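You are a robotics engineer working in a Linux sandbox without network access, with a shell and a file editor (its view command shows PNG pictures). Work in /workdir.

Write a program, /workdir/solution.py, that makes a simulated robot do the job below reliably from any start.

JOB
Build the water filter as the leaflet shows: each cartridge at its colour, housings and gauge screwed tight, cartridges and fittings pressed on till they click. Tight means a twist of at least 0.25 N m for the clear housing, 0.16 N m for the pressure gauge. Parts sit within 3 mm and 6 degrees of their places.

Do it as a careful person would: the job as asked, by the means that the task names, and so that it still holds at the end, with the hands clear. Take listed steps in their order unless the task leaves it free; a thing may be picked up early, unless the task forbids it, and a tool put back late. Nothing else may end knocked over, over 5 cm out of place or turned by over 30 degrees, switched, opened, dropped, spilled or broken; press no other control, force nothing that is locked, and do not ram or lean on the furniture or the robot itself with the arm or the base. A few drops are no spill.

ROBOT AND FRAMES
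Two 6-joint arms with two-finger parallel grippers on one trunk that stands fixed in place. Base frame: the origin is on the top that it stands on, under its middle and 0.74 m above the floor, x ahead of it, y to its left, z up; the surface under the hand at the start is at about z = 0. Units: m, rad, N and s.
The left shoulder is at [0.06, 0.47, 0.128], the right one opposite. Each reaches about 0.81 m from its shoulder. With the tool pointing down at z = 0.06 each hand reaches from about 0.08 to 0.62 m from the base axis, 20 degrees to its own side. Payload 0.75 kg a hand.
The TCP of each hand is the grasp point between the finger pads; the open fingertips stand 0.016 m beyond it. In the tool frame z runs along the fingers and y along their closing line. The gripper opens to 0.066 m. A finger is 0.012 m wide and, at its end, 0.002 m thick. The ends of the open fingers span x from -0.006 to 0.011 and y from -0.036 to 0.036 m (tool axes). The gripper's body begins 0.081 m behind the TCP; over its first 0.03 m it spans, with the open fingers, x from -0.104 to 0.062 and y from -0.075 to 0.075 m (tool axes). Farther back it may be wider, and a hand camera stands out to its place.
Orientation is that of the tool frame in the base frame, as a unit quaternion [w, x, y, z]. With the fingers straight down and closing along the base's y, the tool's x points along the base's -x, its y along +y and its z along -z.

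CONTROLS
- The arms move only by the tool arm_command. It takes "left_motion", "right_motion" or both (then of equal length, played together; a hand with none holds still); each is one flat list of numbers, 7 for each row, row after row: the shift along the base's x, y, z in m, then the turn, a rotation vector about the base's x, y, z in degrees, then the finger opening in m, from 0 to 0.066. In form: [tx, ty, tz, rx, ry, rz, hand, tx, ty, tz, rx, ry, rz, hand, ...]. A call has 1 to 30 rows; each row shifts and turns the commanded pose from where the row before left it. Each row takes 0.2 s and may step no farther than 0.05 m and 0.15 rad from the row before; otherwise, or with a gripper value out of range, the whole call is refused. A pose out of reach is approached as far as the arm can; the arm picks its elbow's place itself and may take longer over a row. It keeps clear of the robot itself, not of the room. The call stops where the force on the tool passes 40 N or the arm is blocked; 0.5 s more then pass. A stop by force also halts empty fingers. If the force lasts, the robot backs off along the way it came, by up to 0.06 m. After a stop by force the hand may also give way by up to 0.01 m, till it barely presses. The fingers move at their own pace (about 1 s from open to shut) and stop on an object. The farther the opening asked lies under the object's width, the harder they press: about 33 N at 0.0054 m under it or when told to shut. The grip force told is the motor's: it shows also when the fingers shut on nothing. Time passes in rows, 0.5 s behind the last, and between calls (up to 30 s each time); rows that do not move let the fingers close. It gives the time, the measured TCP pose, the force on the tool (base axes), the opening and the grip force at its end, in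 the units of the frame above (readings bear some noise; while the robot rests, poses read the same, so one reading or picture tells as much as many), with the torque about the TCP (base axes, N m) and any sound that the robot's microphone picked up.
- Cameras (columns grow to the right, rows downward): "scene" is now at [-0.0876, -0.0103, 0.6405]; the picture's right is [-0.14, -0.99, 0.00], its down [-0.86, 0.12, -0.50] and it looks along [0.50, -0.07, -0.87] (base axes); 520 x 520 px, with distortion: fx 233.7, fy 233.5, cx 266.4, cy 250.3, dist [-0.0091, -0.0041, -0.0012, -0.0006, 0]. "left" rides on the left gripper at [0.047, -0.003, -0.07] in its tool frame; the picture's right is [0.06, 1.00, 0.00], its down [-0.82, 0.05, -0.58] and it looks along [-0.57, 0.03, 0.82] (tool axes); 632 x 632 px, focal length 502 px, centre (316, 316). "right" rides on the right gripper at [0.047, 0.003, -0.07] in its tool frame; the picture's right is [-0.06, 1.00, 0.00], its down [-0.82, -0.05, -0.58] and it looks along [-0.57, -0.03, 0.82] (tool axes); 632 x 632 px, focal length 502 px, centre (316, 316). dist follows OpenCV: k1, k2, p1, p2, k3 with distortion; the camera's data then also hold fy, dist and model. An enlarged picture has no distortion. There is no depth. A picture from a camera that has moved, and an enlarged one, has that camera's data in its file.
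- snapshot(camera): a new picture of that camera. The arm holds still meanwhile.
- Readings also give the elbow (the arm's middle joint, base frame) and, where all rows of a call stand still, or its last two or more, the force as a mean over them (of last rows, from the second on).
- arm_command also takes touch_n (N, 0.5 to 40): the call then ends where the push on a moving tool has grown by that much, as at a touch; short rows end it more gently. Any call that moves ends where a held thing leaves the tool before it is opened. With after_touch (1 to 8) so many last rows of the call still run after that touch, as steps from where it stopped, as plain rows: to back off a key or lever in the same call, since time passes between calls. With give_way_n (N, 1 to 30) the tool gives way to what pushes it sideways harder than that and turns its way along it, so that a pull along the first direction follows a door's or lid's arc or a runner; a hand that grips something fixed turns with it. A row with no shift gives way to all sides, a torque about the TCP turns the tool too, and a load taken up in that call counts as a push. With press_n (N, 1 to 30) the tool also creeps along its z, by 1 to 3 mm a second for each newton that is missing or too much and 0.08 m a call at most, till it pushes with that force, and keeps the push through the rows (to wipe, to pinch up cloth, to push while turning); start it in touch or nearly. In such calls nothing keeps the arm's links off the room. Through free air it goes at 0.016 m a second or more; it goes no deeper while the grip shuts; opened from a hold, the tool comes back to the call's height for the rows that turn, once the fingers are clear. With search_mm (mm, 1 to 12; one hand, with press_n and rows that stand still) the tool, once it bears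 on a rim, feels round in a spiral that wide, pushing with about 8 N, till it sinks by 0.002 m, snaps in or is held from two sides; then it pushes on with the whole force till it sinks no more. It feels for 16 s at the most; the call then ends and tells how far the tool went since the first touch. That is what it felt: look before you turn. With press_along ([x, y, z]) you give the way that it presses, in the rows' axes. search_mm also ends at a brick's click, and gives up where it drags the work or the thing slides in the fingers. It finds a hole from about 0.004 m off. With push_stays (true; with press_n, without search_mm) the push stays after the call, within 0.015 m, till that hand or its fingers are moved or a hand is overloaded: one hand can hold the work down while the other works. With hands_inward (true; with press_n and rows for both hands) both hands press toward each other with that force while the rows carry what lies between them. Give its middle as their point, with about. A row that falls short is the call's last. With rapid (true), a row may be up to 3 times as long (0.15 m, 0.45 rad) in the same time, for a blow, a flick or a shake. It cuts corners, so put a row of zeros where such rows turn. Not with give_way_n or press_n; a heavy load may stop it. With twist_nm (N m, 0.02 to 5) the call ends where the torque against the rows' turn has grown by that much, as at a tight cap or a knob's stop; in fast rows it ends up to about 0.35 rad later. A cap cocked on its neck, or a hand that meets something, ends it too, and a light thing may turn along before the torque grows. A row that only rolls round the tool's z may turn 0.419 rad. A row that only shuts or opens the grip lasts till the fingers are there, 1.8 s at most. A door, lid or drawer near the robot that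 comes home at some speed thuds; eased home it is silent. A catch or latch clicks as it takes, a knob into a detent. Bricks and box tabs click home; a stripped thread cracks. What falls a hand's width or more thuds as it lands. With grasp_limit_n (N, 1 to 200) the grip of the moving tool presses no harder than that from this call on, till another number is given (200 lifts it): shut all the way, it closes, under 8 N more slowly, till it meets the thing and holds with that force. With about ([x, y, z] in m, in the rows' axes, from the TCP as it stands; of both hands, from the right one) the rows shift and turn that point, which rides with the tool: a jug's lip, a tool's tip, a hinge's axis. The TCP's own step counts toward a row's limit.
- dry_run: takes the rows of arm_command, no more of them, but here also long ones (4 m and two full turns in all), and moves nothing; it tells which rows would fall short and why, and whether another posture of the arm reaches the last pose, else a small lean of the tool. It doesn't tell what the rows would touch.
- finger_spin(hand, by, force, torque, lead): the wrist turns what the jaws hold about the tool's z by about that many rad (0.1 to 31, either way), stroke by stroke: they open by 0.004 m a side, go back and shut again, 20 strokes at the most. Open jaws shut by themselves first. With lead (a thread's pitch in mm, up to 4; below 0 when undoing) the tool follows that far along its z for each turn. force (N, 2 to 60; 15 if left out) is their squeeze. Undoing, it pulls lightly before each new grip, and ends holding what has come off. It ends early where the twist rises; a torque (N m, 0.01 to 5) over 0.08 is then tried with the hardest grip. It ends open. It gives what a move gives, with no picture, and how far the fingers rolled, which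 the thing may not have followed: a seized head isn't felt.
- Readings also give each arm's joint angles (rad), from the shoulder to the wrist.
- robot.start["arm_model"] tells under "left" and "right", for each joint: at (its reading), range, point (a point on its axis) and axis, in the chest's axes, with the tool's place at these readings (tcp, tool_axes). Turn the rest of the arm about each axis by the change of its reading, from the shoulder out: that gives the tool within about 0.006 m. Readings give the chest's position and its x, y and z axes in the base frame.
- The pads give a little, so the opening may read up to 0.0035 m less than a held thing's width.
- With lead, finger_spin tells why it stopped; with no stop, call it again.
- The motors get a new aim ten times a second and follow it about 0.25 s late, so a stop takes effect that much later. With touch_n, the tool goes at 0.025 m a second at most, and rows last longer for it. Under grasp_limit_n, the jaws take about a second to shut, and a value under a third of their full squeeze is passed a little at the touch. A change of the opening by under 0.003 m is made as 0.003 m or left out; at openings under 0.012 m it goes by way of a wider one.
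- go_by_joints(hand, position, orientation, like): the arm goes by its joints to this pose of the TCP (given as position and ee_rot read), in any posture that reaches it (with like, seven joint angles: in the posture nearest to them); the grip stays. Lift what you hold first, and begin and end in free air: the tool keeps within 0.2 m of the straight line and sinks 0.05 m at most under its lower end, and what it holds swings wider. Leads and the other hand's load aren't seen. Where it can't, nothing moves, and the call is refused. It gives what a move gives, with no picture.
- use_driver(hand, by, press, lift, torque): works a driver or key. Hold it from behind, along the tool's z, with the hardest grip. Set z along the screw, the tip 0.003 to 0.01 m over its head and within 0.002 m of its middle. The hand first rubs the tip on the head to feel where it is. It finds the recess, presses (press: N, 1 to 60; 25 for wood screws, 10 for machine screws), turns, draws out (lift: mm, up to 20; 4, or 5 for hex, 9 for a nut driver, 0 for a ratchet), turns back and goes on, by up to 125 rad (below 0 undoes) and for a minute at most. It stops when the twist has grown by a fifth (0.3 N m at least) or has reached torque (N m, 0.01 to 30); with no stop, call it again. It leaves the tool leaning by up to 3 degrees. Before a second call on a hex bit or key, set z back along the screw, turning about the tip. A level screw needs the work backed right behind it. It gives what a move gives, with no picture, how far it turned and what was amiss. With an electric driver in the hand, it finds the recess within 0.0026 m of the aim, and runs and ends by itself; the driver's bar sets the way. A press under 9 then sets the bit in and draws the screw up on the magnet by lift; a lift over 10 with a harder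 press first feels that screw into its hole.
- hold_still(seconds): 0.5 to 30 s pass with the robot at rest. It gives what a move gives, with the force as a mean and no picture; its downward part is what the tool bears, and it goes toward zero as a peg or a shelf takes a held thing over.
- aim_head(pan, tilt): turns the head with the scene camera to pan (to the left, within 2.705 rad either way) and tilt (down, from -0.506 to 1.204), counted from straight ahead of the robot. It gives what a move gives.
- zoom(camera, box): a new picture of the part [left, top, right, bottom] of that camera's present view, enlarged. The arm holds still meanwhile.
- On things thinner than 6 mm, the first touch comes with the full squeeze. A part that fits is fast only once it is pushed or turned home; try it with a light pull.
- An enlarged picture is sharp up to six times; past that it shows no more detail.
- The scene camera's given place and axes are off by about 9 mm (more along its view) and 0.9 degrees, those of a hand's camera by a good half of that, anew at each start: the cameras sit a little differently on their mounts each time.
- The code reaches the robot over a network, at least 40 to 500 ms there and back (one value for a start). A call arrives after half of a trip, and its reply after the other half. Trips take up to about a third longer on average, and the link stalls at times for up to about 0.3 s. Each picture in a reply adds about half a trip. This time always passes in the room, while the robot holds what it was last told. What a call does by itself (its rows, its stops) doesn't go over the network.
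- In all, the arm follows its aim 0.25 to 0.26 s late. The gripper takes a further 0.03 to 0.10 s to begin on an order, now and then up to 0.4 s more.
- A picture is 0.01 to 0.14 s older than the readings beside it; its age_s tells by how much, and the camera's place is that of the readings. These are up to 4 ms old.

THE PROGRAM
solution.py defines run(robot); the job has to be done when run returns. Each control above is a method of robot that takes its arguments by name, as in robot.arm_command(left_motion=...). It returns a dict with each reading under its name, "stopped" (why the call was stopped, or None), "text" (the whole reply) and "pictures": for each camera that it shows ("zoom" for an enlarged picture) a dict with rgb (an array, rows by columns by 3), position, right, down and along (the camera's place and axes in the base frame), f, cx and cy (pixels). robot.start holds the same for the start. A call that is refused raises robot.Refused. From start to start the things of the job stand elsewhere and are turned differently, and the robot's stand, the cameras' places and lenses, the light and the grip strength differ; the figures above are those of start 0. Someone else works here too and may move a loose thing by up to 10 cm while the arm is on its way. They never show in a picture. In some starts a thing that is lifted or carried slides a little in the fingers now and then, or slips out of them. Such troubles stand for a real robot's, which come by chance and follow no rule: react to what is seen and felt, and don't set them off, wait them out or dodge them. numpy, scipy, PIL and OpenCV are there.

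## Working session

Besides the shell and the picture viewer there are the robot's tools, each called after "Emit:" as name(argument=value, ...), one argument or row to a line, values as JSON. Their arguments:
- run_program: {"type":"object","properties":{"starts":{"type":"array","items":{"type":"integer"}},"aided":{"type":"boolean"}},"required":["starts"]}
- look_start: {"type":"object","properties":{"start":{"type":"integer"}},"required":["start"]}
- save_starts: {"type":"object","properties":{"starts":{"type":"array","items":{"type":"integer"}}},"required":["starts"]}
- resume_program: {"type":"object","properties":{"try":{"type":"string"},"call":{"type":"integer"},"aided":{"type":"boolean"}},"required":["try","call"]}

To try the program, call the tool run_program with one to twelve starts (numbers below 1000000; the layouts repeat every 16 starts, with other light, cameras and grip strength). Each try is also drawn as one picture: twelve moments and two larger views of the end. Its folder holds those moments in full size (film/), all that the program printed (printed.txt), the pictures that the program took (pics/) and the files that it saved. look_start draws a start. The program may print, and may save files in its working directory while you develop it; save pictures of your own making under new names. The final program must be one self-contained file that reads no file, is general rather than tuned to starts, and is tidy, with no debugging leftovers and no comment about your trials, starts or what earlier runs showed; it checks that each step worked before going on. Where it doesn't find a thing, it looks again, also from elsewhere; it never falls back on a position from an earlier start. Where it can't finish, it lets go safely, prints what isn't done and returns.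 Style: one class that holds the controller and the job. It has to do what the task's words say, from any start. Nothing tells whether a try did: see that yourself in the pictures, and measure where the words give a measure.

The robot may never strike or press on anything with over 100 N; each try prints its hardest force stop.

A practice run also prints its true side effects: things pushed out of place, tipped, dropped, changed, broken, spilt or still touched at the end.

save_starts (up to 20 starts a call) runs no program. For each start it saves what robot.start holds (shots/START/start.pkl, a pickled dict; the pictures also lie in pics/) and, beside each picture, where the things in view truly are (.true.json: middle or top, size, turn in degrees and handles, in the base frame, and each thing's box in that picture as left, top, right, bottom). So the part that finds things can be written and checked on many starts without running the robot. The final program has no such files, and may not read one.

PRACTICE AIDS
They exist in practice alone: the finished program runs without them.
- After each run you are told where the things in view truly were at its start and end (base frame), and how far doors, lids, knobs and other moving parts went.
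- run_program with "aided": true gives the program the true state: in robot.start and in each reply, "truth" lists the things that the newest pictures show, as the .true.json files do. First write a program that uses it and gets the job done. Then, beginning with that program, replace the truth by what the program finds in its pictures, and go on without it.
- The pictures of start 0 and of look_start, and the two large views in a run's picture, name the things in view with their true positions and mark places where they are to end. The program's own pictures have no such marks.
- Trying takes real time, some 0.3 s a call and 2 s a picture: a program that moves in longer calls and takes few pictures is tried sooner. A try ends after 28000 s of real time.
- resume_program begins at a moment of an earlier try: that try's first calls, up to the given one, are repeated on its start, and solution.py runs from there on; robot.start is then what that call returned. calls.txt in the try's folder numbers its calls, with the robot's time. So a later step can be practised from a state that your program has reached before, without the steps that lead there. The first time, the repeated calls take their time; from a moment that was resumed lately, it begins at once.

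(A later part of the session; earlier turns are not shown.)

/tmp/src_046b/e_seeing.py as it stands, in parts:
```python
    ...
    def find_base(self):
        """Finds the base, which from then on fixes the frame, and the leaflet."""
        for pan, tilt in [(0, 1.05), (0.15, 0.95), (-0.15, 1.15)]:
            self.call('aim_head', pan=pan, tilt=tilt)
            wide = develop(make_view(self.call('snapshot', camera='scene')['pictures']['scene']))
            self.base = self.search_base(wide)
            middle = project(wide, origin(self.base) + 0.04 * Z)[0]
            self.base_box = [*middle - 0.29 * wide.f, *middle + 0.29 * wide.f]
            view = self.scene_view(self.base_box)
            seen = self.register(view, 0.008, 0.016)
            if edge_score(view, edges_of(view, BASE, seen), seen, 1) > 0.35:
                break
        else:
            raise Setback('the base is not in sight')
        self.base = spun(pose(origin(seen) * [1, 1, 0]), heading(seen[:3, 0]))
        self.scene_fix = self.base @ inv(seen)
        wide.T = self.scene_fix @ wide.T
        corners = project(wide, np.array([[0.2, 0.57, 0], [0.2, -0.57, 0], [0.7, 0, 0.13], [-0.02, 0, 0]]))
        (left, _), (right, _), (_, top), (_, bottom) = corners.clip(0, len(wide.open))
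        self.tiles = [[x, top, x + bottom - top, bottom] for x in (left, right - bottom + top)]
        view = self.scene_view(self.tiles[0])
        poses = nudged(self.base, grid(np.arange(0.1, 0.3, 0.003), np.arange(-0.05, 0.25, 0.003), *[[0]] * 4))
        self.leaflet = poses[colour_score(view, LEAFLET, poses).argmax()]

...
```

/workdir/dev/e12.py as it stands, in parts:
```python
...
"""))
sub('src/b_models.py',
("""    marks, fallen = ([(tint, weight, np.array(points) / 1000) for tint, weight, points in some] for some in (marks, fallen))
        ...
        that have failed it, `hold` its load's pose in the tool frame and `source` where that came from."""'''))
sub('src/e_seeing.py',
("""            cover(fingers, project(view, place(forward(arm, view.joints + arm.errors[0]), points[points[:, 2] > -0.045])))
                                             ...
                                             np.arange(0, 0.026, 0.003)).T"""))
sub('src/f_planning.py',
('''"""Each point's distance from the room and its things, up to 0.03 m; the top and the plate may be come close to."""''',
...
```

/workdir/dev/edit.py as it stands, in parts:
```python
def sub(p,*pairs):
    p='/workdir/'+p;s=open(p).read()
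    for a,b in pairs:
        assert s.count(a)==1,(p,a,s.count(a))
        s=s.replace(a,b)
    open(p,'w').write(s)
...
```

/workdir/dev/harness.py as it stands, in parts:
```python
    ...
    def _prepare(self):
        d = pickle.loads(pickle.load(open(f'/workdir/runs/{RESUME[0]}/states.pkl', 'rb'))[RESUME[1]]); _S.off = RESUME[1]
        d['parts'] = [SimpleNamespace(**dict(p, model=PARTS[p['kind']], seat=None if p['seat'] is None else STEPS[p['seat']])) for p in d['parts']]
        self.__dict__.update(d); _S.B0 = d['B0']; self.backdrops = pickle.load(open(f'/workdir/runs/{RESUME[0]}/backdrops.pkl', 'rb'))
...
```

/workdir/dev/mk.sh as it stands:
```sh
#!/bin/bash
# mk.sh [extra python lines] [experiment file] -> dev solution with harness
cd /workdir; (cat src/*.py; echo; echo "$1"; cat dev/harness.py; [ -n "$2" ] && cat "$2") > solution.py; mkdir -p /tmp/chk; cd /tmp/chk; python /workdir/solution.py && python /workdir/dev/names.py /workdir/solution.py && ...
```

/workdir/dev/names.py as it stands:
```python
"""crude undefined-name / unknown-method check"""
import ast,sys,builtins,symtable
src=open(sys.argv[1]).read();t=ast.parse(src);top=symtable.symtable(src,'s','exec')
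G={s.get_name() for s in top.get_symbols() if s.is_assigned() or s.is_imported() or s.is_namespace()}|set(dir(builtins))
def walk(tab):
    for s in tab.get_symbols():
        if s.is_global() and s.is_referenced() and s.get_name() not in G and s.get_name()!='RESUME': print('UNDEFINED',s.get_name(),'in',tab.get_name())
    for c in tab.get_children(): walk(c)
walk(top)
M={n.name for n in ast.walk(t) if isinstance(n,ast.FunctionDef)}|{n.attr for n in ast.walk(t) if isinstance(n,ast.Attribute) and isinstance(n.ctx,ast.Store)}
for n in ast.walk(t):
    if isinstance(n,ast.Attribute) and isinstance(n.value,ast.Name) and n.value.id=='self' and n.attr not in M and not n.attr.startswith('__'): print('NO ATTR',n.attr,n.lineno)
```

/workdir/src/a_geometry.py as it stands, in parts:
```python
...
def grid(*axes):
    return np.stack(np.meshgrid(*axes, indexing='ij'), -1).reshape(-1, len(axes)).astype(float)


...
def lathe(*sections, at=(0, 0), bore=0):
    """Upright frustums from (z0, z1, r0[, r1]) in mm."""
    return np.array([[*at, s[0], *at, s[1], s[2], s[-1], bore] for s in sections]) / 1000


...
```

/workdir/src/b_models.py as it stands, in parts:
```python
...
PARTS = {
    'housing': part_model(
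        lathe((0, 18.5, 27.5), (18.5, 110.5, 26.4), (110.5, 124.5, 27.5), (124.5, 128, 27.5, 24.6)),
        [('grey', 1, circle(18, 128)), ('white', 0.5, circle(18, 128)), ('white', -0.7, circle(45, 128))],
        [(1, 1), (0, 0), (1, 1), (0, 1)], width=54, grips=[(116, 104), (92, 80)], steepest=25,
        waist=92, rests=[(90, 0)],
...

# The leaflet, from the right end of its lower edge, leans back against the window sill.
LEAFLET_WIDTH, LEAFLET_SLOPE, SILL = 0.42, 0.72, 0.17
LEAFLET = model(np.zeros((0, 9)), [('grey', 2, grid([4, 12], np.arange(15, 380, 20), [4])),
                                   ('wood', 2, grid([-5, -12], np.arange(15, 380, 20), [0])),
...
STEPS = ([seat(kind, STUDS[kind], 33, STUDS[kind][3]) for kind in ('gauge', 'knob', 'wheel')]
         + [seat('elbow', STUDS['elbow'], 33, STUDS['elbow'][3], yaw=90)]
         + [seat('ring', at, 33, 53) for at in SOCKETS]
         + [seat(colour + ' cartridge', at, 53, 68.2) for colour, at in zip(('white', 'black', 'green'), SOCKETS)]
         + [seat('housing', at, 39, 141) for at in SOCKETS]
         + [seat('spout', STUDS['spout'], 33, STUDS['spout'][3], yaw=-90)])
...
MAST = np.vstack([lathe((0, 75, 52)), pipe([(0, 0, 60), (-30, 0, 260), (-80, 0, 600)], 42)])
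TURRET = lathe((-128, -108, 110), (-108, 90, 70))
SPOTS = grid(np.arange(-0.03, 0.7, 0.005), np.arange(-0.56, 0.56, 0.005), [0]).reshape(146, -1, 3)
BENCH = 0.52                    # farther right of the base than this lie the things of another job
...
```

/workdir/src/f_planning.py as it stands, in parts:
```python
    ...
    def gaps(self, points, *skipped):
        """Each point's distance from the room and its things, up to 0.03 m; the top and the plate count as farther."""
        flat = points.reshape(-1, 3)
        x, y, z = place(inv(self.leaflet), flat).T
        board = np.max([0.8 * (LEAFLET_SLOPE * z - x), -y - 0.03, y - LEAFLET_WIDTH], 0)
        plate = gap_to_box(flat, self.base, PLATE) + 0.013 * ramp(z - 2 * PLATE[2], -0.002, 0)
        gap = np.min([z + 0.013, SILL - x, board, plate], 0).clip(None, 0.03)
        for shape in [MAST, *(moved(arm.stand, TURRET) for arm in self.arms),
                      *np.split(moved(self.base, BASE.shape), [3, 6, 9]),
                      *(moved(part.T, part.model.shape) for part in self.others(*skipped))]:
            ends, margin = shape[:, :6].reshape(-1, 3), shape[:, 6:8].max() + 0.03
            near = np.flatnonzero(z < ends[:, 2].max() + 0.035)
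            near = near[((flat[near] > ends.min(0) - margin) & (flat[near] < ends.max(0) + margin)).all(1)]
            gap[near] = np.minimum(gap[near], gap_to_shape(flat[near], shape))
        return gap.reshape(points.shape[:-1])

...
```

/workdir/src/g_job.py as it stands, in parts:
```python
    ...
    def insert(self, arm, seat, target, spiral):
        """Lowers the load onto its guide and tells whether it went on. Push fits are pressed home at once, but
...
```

```bash
cd /workdir; ls runs | tail -14; ls runs/047_start225 ; ls runs/047_start225/pics | head -12; cat runs/047_start225/pics/$(ls runs/047_start225/pics | grep json | head -6 | tail -1); head -20 runs/047_start225/calls.txt | cut -c1-200; cat dev/t103.py
```

```text
046_start218
046_start220
047_start1002
047_start1003
047_start1012
047_start1015
047_start219
047_start221
047_start222
047_start223
047_start224
047_start225
047_start230
047_start236
backdrops.pkl
calls.txt
events.pkl
film
film.png
log.pkl
pics
printed.txt
solution.py
states.pkl
trace.txt
000_left.json
000_left.png
000_right.json
000_right.png
000_scene.json
000_scene.png
005_scene.json
005_scene.png
006_zoom.json
006_zoom.png
007_zoom.json
007_zoom.png
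{"position": [-0.0873, 0.0001, 0.6401], "right": [0.0007, -1.0, 0.0], "down": [-0.8686, -0.0006, -0.4956], "along": [0.4956, 0.0003, -0.8686], "f": 530.3, "cx": 443.4, "cy": 284.0, "age_s": 0.115}1 2.9 s arm_command
2 5.5 s arm_command
3 6.6 s aim_head
4 6.7 s snapshot
5 7.3 s zoom
6 8.4 s zoom
7 8.8 s zoom
8 9.1 s zoom
9 24.1 s arm_command
10 25.0 s arm_command
11 25.1 s snapshot
12 28.5 s arm_command
13 29.5 s arm_command
14 29.6 s snapshot
15 33.6 s arm_command
16 34.8 s arm_command
17 34.8 s snapshot
18 39.2 s arm_command
19 40.2 s arm_command
20 40.2 s snapshot
from ev import *
def state(run,n):
    b=restore(pickle.load(open(f'/workdir/runs/{run}/states.pkl','rb'))[n]);b.backdrops=pickle.load(open(f'/workdir/runs/{run}/backdrops.pkl','rb'));return b
def head(b,s):
    v=make_view(s.pic);v.T=b.scene_fix@v.T;return develop(v)
if __name__=='__main__':
    run='047_start230';b=state(run,642);L=[]
    f=open(f'/workdir/runs/{run}/log.pkl','rb')
    for i in range(740): L.append(pickle.load(f))
    pickle.dump(L,open('/tmp/l230.pkl','wb'))
    V=[head(b,SimpleNamespace(pic=unpack(L[i][2])['pictures']['zoom'])) for i in (645,646)]
    print(b.base[:3,3],b.leaflet[:3,3],b.tiles,[p.kind for p in b.parts if not p.seat])
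    spots = SPOTS + 2 * PLATE[2] * Z * (gap_to_box(SPOTS + 0.01 * Z, b.base, PLATE) < 0)[..., None]
    for v,bd in zip(V,b.backdrops):
        for val,p in oddities(b.explained(v,['grey']),spots,bd)[:12]: print(round(val,2),p,b.gaps(p+.015*Z).round(3))
        print()
```

View /workdir/runs/047_start225/pics/005_scene.png

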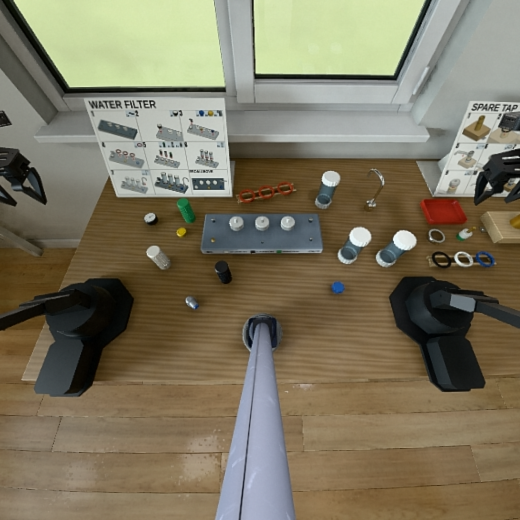

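```bash
cd /workdir; cat dev/ev.py | head -60; python -c "
from PIL import Image
print(Image.open('runs/047_start225/pics/007_zoom.png').size)"; grep -n "SETBACK\|==" runs/047_start225/trace.txt | sed -n 10,60p | cut -c1-150
```

```text
from t35 import *
def restore(state,old=False,mounts=None):
    b=FilterBuilder.__new__(FilterBuilder);d=pickle.loads(state)
    d['parts']=[SimpleNamespace(**dict(p,model=PARTS[p['kind']],seat=None if p['seat'] is None else STEPS[p['seat']])) for p in d['parts']]
    b.last_places=[];b.backdrops=[];b.vantages=[];b.__dict__.update(d)
    for a in b.arms: a.load=None if a.load is None else b.parts[a.load]
    return b
def replay(run,kinds=None,names=('locate','check_hold','inspect'),only=None):
    S={s.i:s for s in shots(run)}
    for name,i,pi,state in stream(f'/workdir/runs/{run}/events.pkl'):
        if name not in names or i not in S or (only and i not in only): continue
        b=restore(state);s=S[i];arm=b.arms[s.h=='right'];part=arm.load if pi is None else b.parts[pi]
        if kinds and (part is None or part.kind not in kinds): continue
        if run[:3]=='032':
            m=(inv(s.read)@make_view(s.pic).T)[:3,:3];arm.errors[1]=np.r_[m.T@arm.errors[1,:3],m.T@arm.errors[1,3:]]
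        arm,v=handview(b,s)
        yield name,s,b,arm,v,part
def apply(name,b,arm,v,part):
    try: {'locate':lambda:b.locate(v,part),'check_hold':lambda:b.check_hold(arm,v),'inspect':lambda:b.inspect(arm,part)}[name]();return True
    except Setback: return False
def trueerr(b,s,part):
    B=pose([min((.265,.315,.365),key=lambda x:abs(x-b.B0[0,3])),min((0,-.05),key=lambda y:abs(y-b.B0[1,3])),0]);T=B@inv(b.B0)@part.T
    c=place(T,np.array([{'elbow':.0075,'spout':.0255}.get(part.kind,0),0,part.model.skin[:,2].max()/2]))[0]
    L=[t for t in s.truth or [] if t['name']==NAME.get(part.kind,part.kind)]
    if not L: return '-'
    t=min(L,key=lambda t:norm(c-t['centre']));return f"{(1e3*(c-t['centre'])).round(1)} L{np.degrees(lean(T)):.0f}/{t.get('tilt')}"
if __name__=='__main__':
    ims=[]
    for run in sys.argv[2:]:
        for name,s,b,arm,v,part in replay(run,sys.argv[1].split(',')):
            ok=apply(name,b,arm,v,part);q=score(v,part.model,part.T[None],max(.0002/pixel_size(v,part.T),1))[0]
            print(run[4:],s.i,name[:5],ok or 'FAIL',trueerr(b,s,part),'q%.2f'%q)
            s.pic['rgb']=(np.exp(v.shade)-25).clip(0,255).astype('u1')
            ims.append(label(tile(s,v,part.model,[(part.T,(255,0,255))]),f'{s.i} {q:.2f}'))
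    sheet(ims[::max(len(ims)//12,1)][:12],4,330)
(520, 520)
98:342 == ring t680 cpu131
110:372 == ring t727 cpu137
116:384 == ring t752 cpu140
128:412 == ring t797 cpu147
134:424 == white cartridge t823 cpu150
148:459 == white cartridge t879 cpu157
154:472 == black cartridge t907 cpu160
166:505 == black cartridge t960 cpu167
172:518 == green cartridge t989 cpu170
180:540 == green cartridge t1044 cpu189
194:573 == green cartridge t1112 cpu197
200:586 == housing t1140 cpu201
213:616 == housing t1192 cpu209
221:653 == housing t1288 cpu214
228:667 SETBACK the right arm stopped: stopped in row 6 (right hand): the held thing left the tool; the commanded pose is now the measured one
229:670 == housing t1327 cpu228
263:785 == housing t1632 cpu332
303:917 == housing t1963 cpu443
311:955 == housing t2053 cpu448
340:1055 SETBACK no loose housing is in sight
341:1055 == housing t2303 cpu514
346:1065 SETBACK the housing is not where it was
347:1065 == housing t2324 cpu522
376:1161 SETBACK no loose housing is in sight
377:1161 == housing t2582 cpu596
402:1242 SETBACK the housing is not where it was
403:1242 == housing t2797 cpu656
432:1338 SETBACK no loose housing is in sight
433:1338 == housing t3032 cpu715
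441:1362 SETBACK the housing is not where it was
442:1362 == housing t3091 cpu729
450:1387 == housing t3146 cpu734
458:1414 == housing t3205 cpu740
472:1451 == housing t3271 cpu750
480:1488 == spout t3360 cpu755
505:1556 == spout t3504 cpu790
511:1578 == spout t3550 cpu800
517:1598 == spout t3593 cpu810
523:1618 == spout t3636 cpu818
```

```bash
cd /workdir; cp -r src /tmp/src_048pre; cat dev/edit.py; python - <<'E'
import sys; sys.path.insert(0,'dev')
from edit import sub
sub('src/b_models.py',
 ("""# The leaflet, from the right end of its lower edge, leans back against the window sill.
LEAFLET_WIDTH, LEAFLET_SLOPE, SILL = 0.42, 0.72, 0.17
""","""# The leaflet, from the right end of its lower edge, leans back against the window sill, which juts from the wall.
LEAFLET_WIDTH, LEAFLET_SLOPE, WALL, SILL, UNDER_SILL = 0.42, 0.72, 0.203, 0.17, 0.09
"""),
 ("TURRET = lathe((-128, -108, 110), (-108, 90, 70))","TURRET = np.vstack([lathe((-128, -108, 110), (-108, 90, 70)), lathe((-128, -98, 75), at=(-105, 0))])"),
 ("SPOTS = grid(np.arange(-0.03, 0.7, 0.005), np.arange(-0.56, 0.56, 0.005), [0]).reshape(146, -1, 3)",
  "SPOTS = grid(np.linspace(-0.08, 0.67, 151), np.linspace(-0.56, 0.56, 225), [0]).reshape(151, 225, 3)"))
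sub('src/f_planning.py',
 ("        gap = np.min([z + 0.013, SILL - x, board, plate], 0).clip(None, 0.03)",
  "        gap = np.min([z + 0.013, WALL - x, np.maximum(SILL - x, UNDER_SILL - z), board, plate], 0).clip(None, 0.03)"))
sub('src/e_seeing.py',
 ("[0.7, 0, 0.13], [-0.02, 0, 0]]","[0.66, 0, 0.12], [-0.075, 0, 0]]"))
sub('dev/harness.py',
 ("d['parts'] = [SimpleNamespace(**dict(p, model=PARTS[p['kind']], seat=None if p['seat'] is None else STEPS[p['seat']])) for p in d['parts']]",
  "d['parts'] = [SimpleNamespace(**{'coaxed': False, **dict(p, model=PARTS[p['kind']], seat=None if p['seat'] is None else STEPS[p['seat']])}) for p in d['parts']]"))
E
awk 'length>120{print FILENAME": "FNR}' src/*.py; dev/mk.sh "RESUME=('047_start225',1488)"; grep -n "==" runs/047_start1003/trace.txt | sed -n 15,30p; sed -n '/^597 ==/,/^7[0-9][0-9] ==/p' runs/047_start1003/trace.txt | cut -c1-170 | head -60; grep -rn "leaflet" runs/047_start*/trace.txt | head -3
```

```text
def sub(p,*pairs):
    p='/workdir/'+p;s=open(p).read()
    for a,b in pairs:
        assert s.count(a)==1,(p,a,s.count(a))
        s=s.replace(a,b)
    open(p,'w').write(s)
def redef(p,name,new):
    import re
    p='/workdir/'+p;s=open(p).read()
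    m=re.search(r'^( *)def '+name+r'\(.*?\n(?=\n*(?:\1\S|\S|\Z))',s,re.S|re.M)
    i=m.start();ind=len(m.group(1));L=s[i:].split('\n');k=1
    while k<len(L) and (not L[k].strip() or len(L[k])-len(L[k].lstrip())>ind): k+=1
    while not L[k-1].strip(): k-=1
    open(p,'w').write(s[:i]+(new.strip('\n')+'\n' if new else '')+'\n'.join(L[k+(not new):]))
2001 /workdir/solution.py
156:480 == black cartridge t1038 cpu162
162:497 == green cartridge t1077 cpu166
170:520 == green cartridge t1140 cpu185
184:561 == green cartridge t1214 cpu193
190:575 == housing t1247 cpu196
198:597 == housing t1306 cpu213
211:640 == housing t1397 cpu221
216:655 == housing t1433 cpu224
224:675 == housing t1472 cpu232
232:712 == housing t1576 cpu237
245:743 == housing t1643 cpu247
253:786 == housing t1753 cpu252
266:817 == housing t1813 cpu261
274:855 == spout t1914 cpu268
597 == housing t1306 cpu213
599   follow_base [-0.2 0.1 0.0] q0.82
601   survey missing [] q0.36
601   plan left housing at [0.181 0.045] tilt16 c1.0 seat
604   locate at[172.9 30.6 64.0] lean0 q0.56
607   settle [-0.2 0.1 0.1]
614   check_hold at[382.3 35.2 203.8] lean2 w0.0535 q0.55
614   base_in [-0.4 0.3 0.5] q0.77
621   settle [0.5 0.8 -2.8]
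624   settle [-1.7 -0.4 8.7]
634   settle [-0.1 1.2 0.5]
640   base_in [-1.8 2.5 -0.0] q0.82
640   inspect rel[4.6 -2.8 14.1] at[389.4 29.4 117.1] lean0 q0.52
640 == housing t1397 cpu221
642   follow_base [-1.5 2.2 0.0] q0.81
645   locate at[387.2 32.2 117.5] lean0 q0.60
654   settle [-0.1 0.7 -5.2]
655 SETBACK the fingers did not get round the housing
655 == housing t1433 cpu224
657   follow_base [-1.5 2.2 0.0] q0.82
660   locate at[387.1 32.1 117.6] lean0 q0.61
662   settle [-0.4 -1.2 0.6]
664     arm_ the left went: [-0.0007, -0.0012, -0.005]|row 12 (left hand): it sank and bears again, or is held from two sides; the commanded pose is n
667     arm_ row 7 (left hand): the torque grew by the amount asked; the commanded pose is now the measured 
675   base_in [1.4 -7.9 0.2] q0.76
675   inspect rel[-0.1 -0.3 7.5] at[382.4 34.1 110.5] lean0 q0.57
675 == housing t1472 cpu232
678   follow_base [1.8 -8.3 0.0] q0.80
681   locate at[386.5 24.0 111.2] lean0 q0.59
683   settle [-1.1 0.1 -1.1]
700     arm_ row 27 (left hand): the torque grew by the amount asked; the commanded pose is now the measured
705   tighten True 0.58
712   base_in [1.6 -8.2 0.2] q0.84
712   inspect rel[0.0 -0.2 0.1] at[386.8 23.5 103.1] lean0 q0.64
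712 == housing t1576 cpu237
```

Emit:
resume_program(
  try="047_start225",
  call=1488,
  aided=true,
)

```text
start 225: the program ran to its end; ended at 3494 s after 65 calls; force stops 0; side effects: none; picture: runs/048_start225/film.png
truly, at the start (base frame, m): red seal ring middle [0.475, 0.054, 0.015], turned -75.0 degrees; red seal ring middle [0.494, -0.015, 0.015], turned -75.0 degrees; red seal ring middle [0.513, -0.085, 0.015], turned -75.0 degrees; white cartridge middle [0.212, 0.302, 0.044], turned 68.0 degrees; clear housing middle [0.225, -0.388, 0.064], turned -47.0 degrees; black cartridge middle [0.164, 0.109, 0.044], turned -165.0 degrees; clear housing middle [0.237, -0.268, 0.064], turned -133.0 degrees; green cartridge middle [0.385, 0.249, 0.044], turned 101.0 degrees; clear housing middle [0.454, -0.22, 0.064], turned 11.0 degrees; inlet elbow middle [0.085, 0.193, 0.018], turned 46.0 degrees; blue knob middle [0.126, -0.218, 0.014], turned 171.0 degrees; swan neck spout middle [0.452, -0.369, 0.07], turned 27.0 degrees; yellow month wheel middle [0.325, 0.267, 0.007], turned 88.0 degrees; pressure gauge middle [0.367, 0.37, 0.017], turned 90.0 degrees; scrap tray middle [0.405, -0.64, 0.011], turned -90.0 degrees; valve cartridge middle [0.305, -0.67, 0.03], turned -90.0 degrees
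truly, at the end (base frame, m): red seal ring middle [0.334, 0.0, 0.036], turned -11.0 degrees; red seal ring middle [0.334, -0.082, 0.036], turned -58.0 degrees; red seal ring middle [0.335, 0.082, 0.036], turned -63.0 degrees; white cartridge middle [0.335, 0.083, 0.097], turned 54.0 degrees; clear housing middle [0.335, -0.081, 0.103], turned 48.0 degrees; black cartridge middle [0.335, 0.001, 0.097], turned -142.0 degrees; clear housing middle [0.335, 0.001, 0.103], turned 49.0 degrees; green cartridge middle [0.335, -0.081, 0.097], turned 45.0 degrees; clear housing middle [0.335, 0.083, 0.103], turned -110.0 degrees; inlet elbow middle [0.35, 0.166, 0.051], turned -90.0 degrees; blue knob middle [0.277, -0.151, 0.047], turned 155.0 degrees; swan neck spout middle [0.351, -0.183, 0.104], turned -89.0 degrees; yellow month wheel middle [0.269, 0.001, 0.04], turned 87.0 degrees; pressure gauge middle [0.277, 0.153, 0.05], turned 51.0 degrees; foot gasket middle [0.215, -0.56, 0.014], turned -90.0 degrees; slip ring middle [0.215, -0.63, 0.016], turned -90.0 degrees
The filter is built.
cpu 24 458 MB
```

```bash
cd /workdir; cut -c1-170 runs/048_start225/trace.txt; dev/mk.sh "RESUME=('047_start1003',640)"
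```

```text
1488 == spout t3360 cpu3
1490   follow_base [-0.5 0.3 0.0] q0.73
1492   survey missing [] q0.43
1492   plan right spout at [ 0.447 -0.366] tilt0 c1.4 seat
1495   locate err[0.8 -1.1 0.2] lean0/0 dyaw-0.7 q0.72
1498   settle [0.3 -0.5 0.8]
1505   check_hold err[-0.8 0.7 -0.3] lean0/0 dyaw-0.9 w0.0079 q0.42
1505   base_in [1.0 0.9 0.5] q0.59
1509   settle [0.7 0.4 0.3]
1512   check_hold err[-0.3 -0.1 0.1] lean1/0 dyaw-0.1 w0.0079 q0.55
1513     arm_ the right went: [-0.0005, -0.002, -0.0013]
1515   check_hold err[-0.6 0.3 0.5] lean1/1 dyaw-3.5 w0.0079 q0.55
1520   check_hold err[-0.9 1.1 0.0] lean0/0 dyaw-3.2 w0.0079 q0.52
1520   base_in [1.1 1.1 0.8] q0.59
1527   settle [0.2 0.2 -0.6]
1530   check_hold err[-1.2 0.7 0.3] lean1/1 dyaw-1.7 w0.0079 q0.46
1535   base_in [1.3 1.2 0.6] q0.56
1535   inspect rel[0.2 -0.1 1.3] err[-1.4 -0.3 -0.6] lean0/0 dyaw-1.4 yaw0.6 q0.67
1535 == spout t3448 cpu21
1537   follow_base [-0.5 0.4 0.0] q0.73
1540   locate err[0.2 0.2 -1.0] lean0/0 dyaw-1.0 q0.65
1542   settle [-0.1 0.6 1.0]
1545     arm_ heard: snap
1551   base_in [1.1 1.1 0.8] q0.58
1551   inspect rel[0.2 -0.5 -0.8] err[-1.8 -0.3 -1.7] lean0/0 dyaw-0.9 yaw0.1 q0.67
2001 /workdir/solution.py
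```

Emit:
resume_program(
  try="047_start1003",
  call=640,
  aided=true,
)

```text
start 1003: the program ran to its end; ended at 2003 s after 251 calls; force stops 0; side effects: none; picture: runs/049_start1003/film.png
truly, at the start (base frame, m): red seal ring middle [0.527, 0.011, 0.015], turned -91.0 degrees; red seal ring middle [0.525, -0.061, 0.015], turned -91.0 degrees; red seal ring middle [0.524, -0.133, 0.015], turned -91.0 degrees; white cartridge middle [0.289, 0.22, 0.044], turned -16.0 degrees; clear housing middle [0.209, -0.325, 0.064], turned -99.0 degrees; black cartridge middle [0.14, 0.141, 0.044], turned -6.0 degrees; clear housing middle [0.414, -0.325, 0.064], turned -124.0 degrees; green cartridge middle [0.429, 0.205, 0.044], turned -105.0 degrees; clear housing middle [0.524, -0.224, 0.064], turned -164.0 degrees; inlet elbow middle [0.37, 0.363, 0.018], turned -85.0 degrees; blue knob middle [0.309, -0.444, 0.014], turned 18.0 degrees; swan neck spout middle [0.166, -0.061, 0.07], turned -138.0 degrees; yellow month wheel middle [0.158, 0.356, 0.007], turned 166.0 degrees; pressure gauge middle [0.374, 0.274, 0.017], turned -60.0 degrees; filter base middle [0.365, -0.05, 0.035], turned -90.0 degrees; ring rest middle [0.525, -0.061, 0.006], turned -91.0 degrees
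truly, at the end (base frame, m): red seal ring middle [0.384, -0.131, 0.036], turned -76.0 degrees; red seal ring middle [0.382, -0.049, 0.036], turned -51.0 degrees; red seal ring middle [0.382, 0.033, 0.036], turned -65.0 degrees; white cartridge middle [0.382, 0.034, 0.097], turned -77.0 degrees; clear housing middle [0.382, 0.034, 0.103], turned 121.0 degrees; black cartridge middle [0.383, -0.048, 0.097], turned -35.0 degrees; clear housing middle [0.384, -0.13, 0.103], turned 66.0 degrees; green cartridge middle [0.384, -0.13, 0.097], turned -177.0 degrees; clear housing middle [0.383, -0.048, 0.103], turned 29.0 degrees; inlet elbow middle [0.396, 0.118, 0.051], turned -89.0 degrees; blue knob middle [0.326, -0.201, 0.047], turned 65.0 degrees; swan neck spout middle [0.399, -0.232, 0.104], turned -90.0 degrees; yellow month wheel middle [0.317, -0.049, 0.04], turned 4.0 degrees; pressure gauge middle [0.323, 0.103, 0.05], turned -90.0 degrees; foot gasket middle [0.265, -0.61, 0.014], turned -90.0 degrees; slip ring middle [0.265, -0.68, 0.016], turned -90.0 degrees
The filter is built.
cpu 71 445 MB
```

```bash
cd /workdir; cp -r src /tmp/src_050; cat src/*.py > solution.py; python dev/names.py solution.py; wc -l solution.py
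```

```text
1901 solution.py
```

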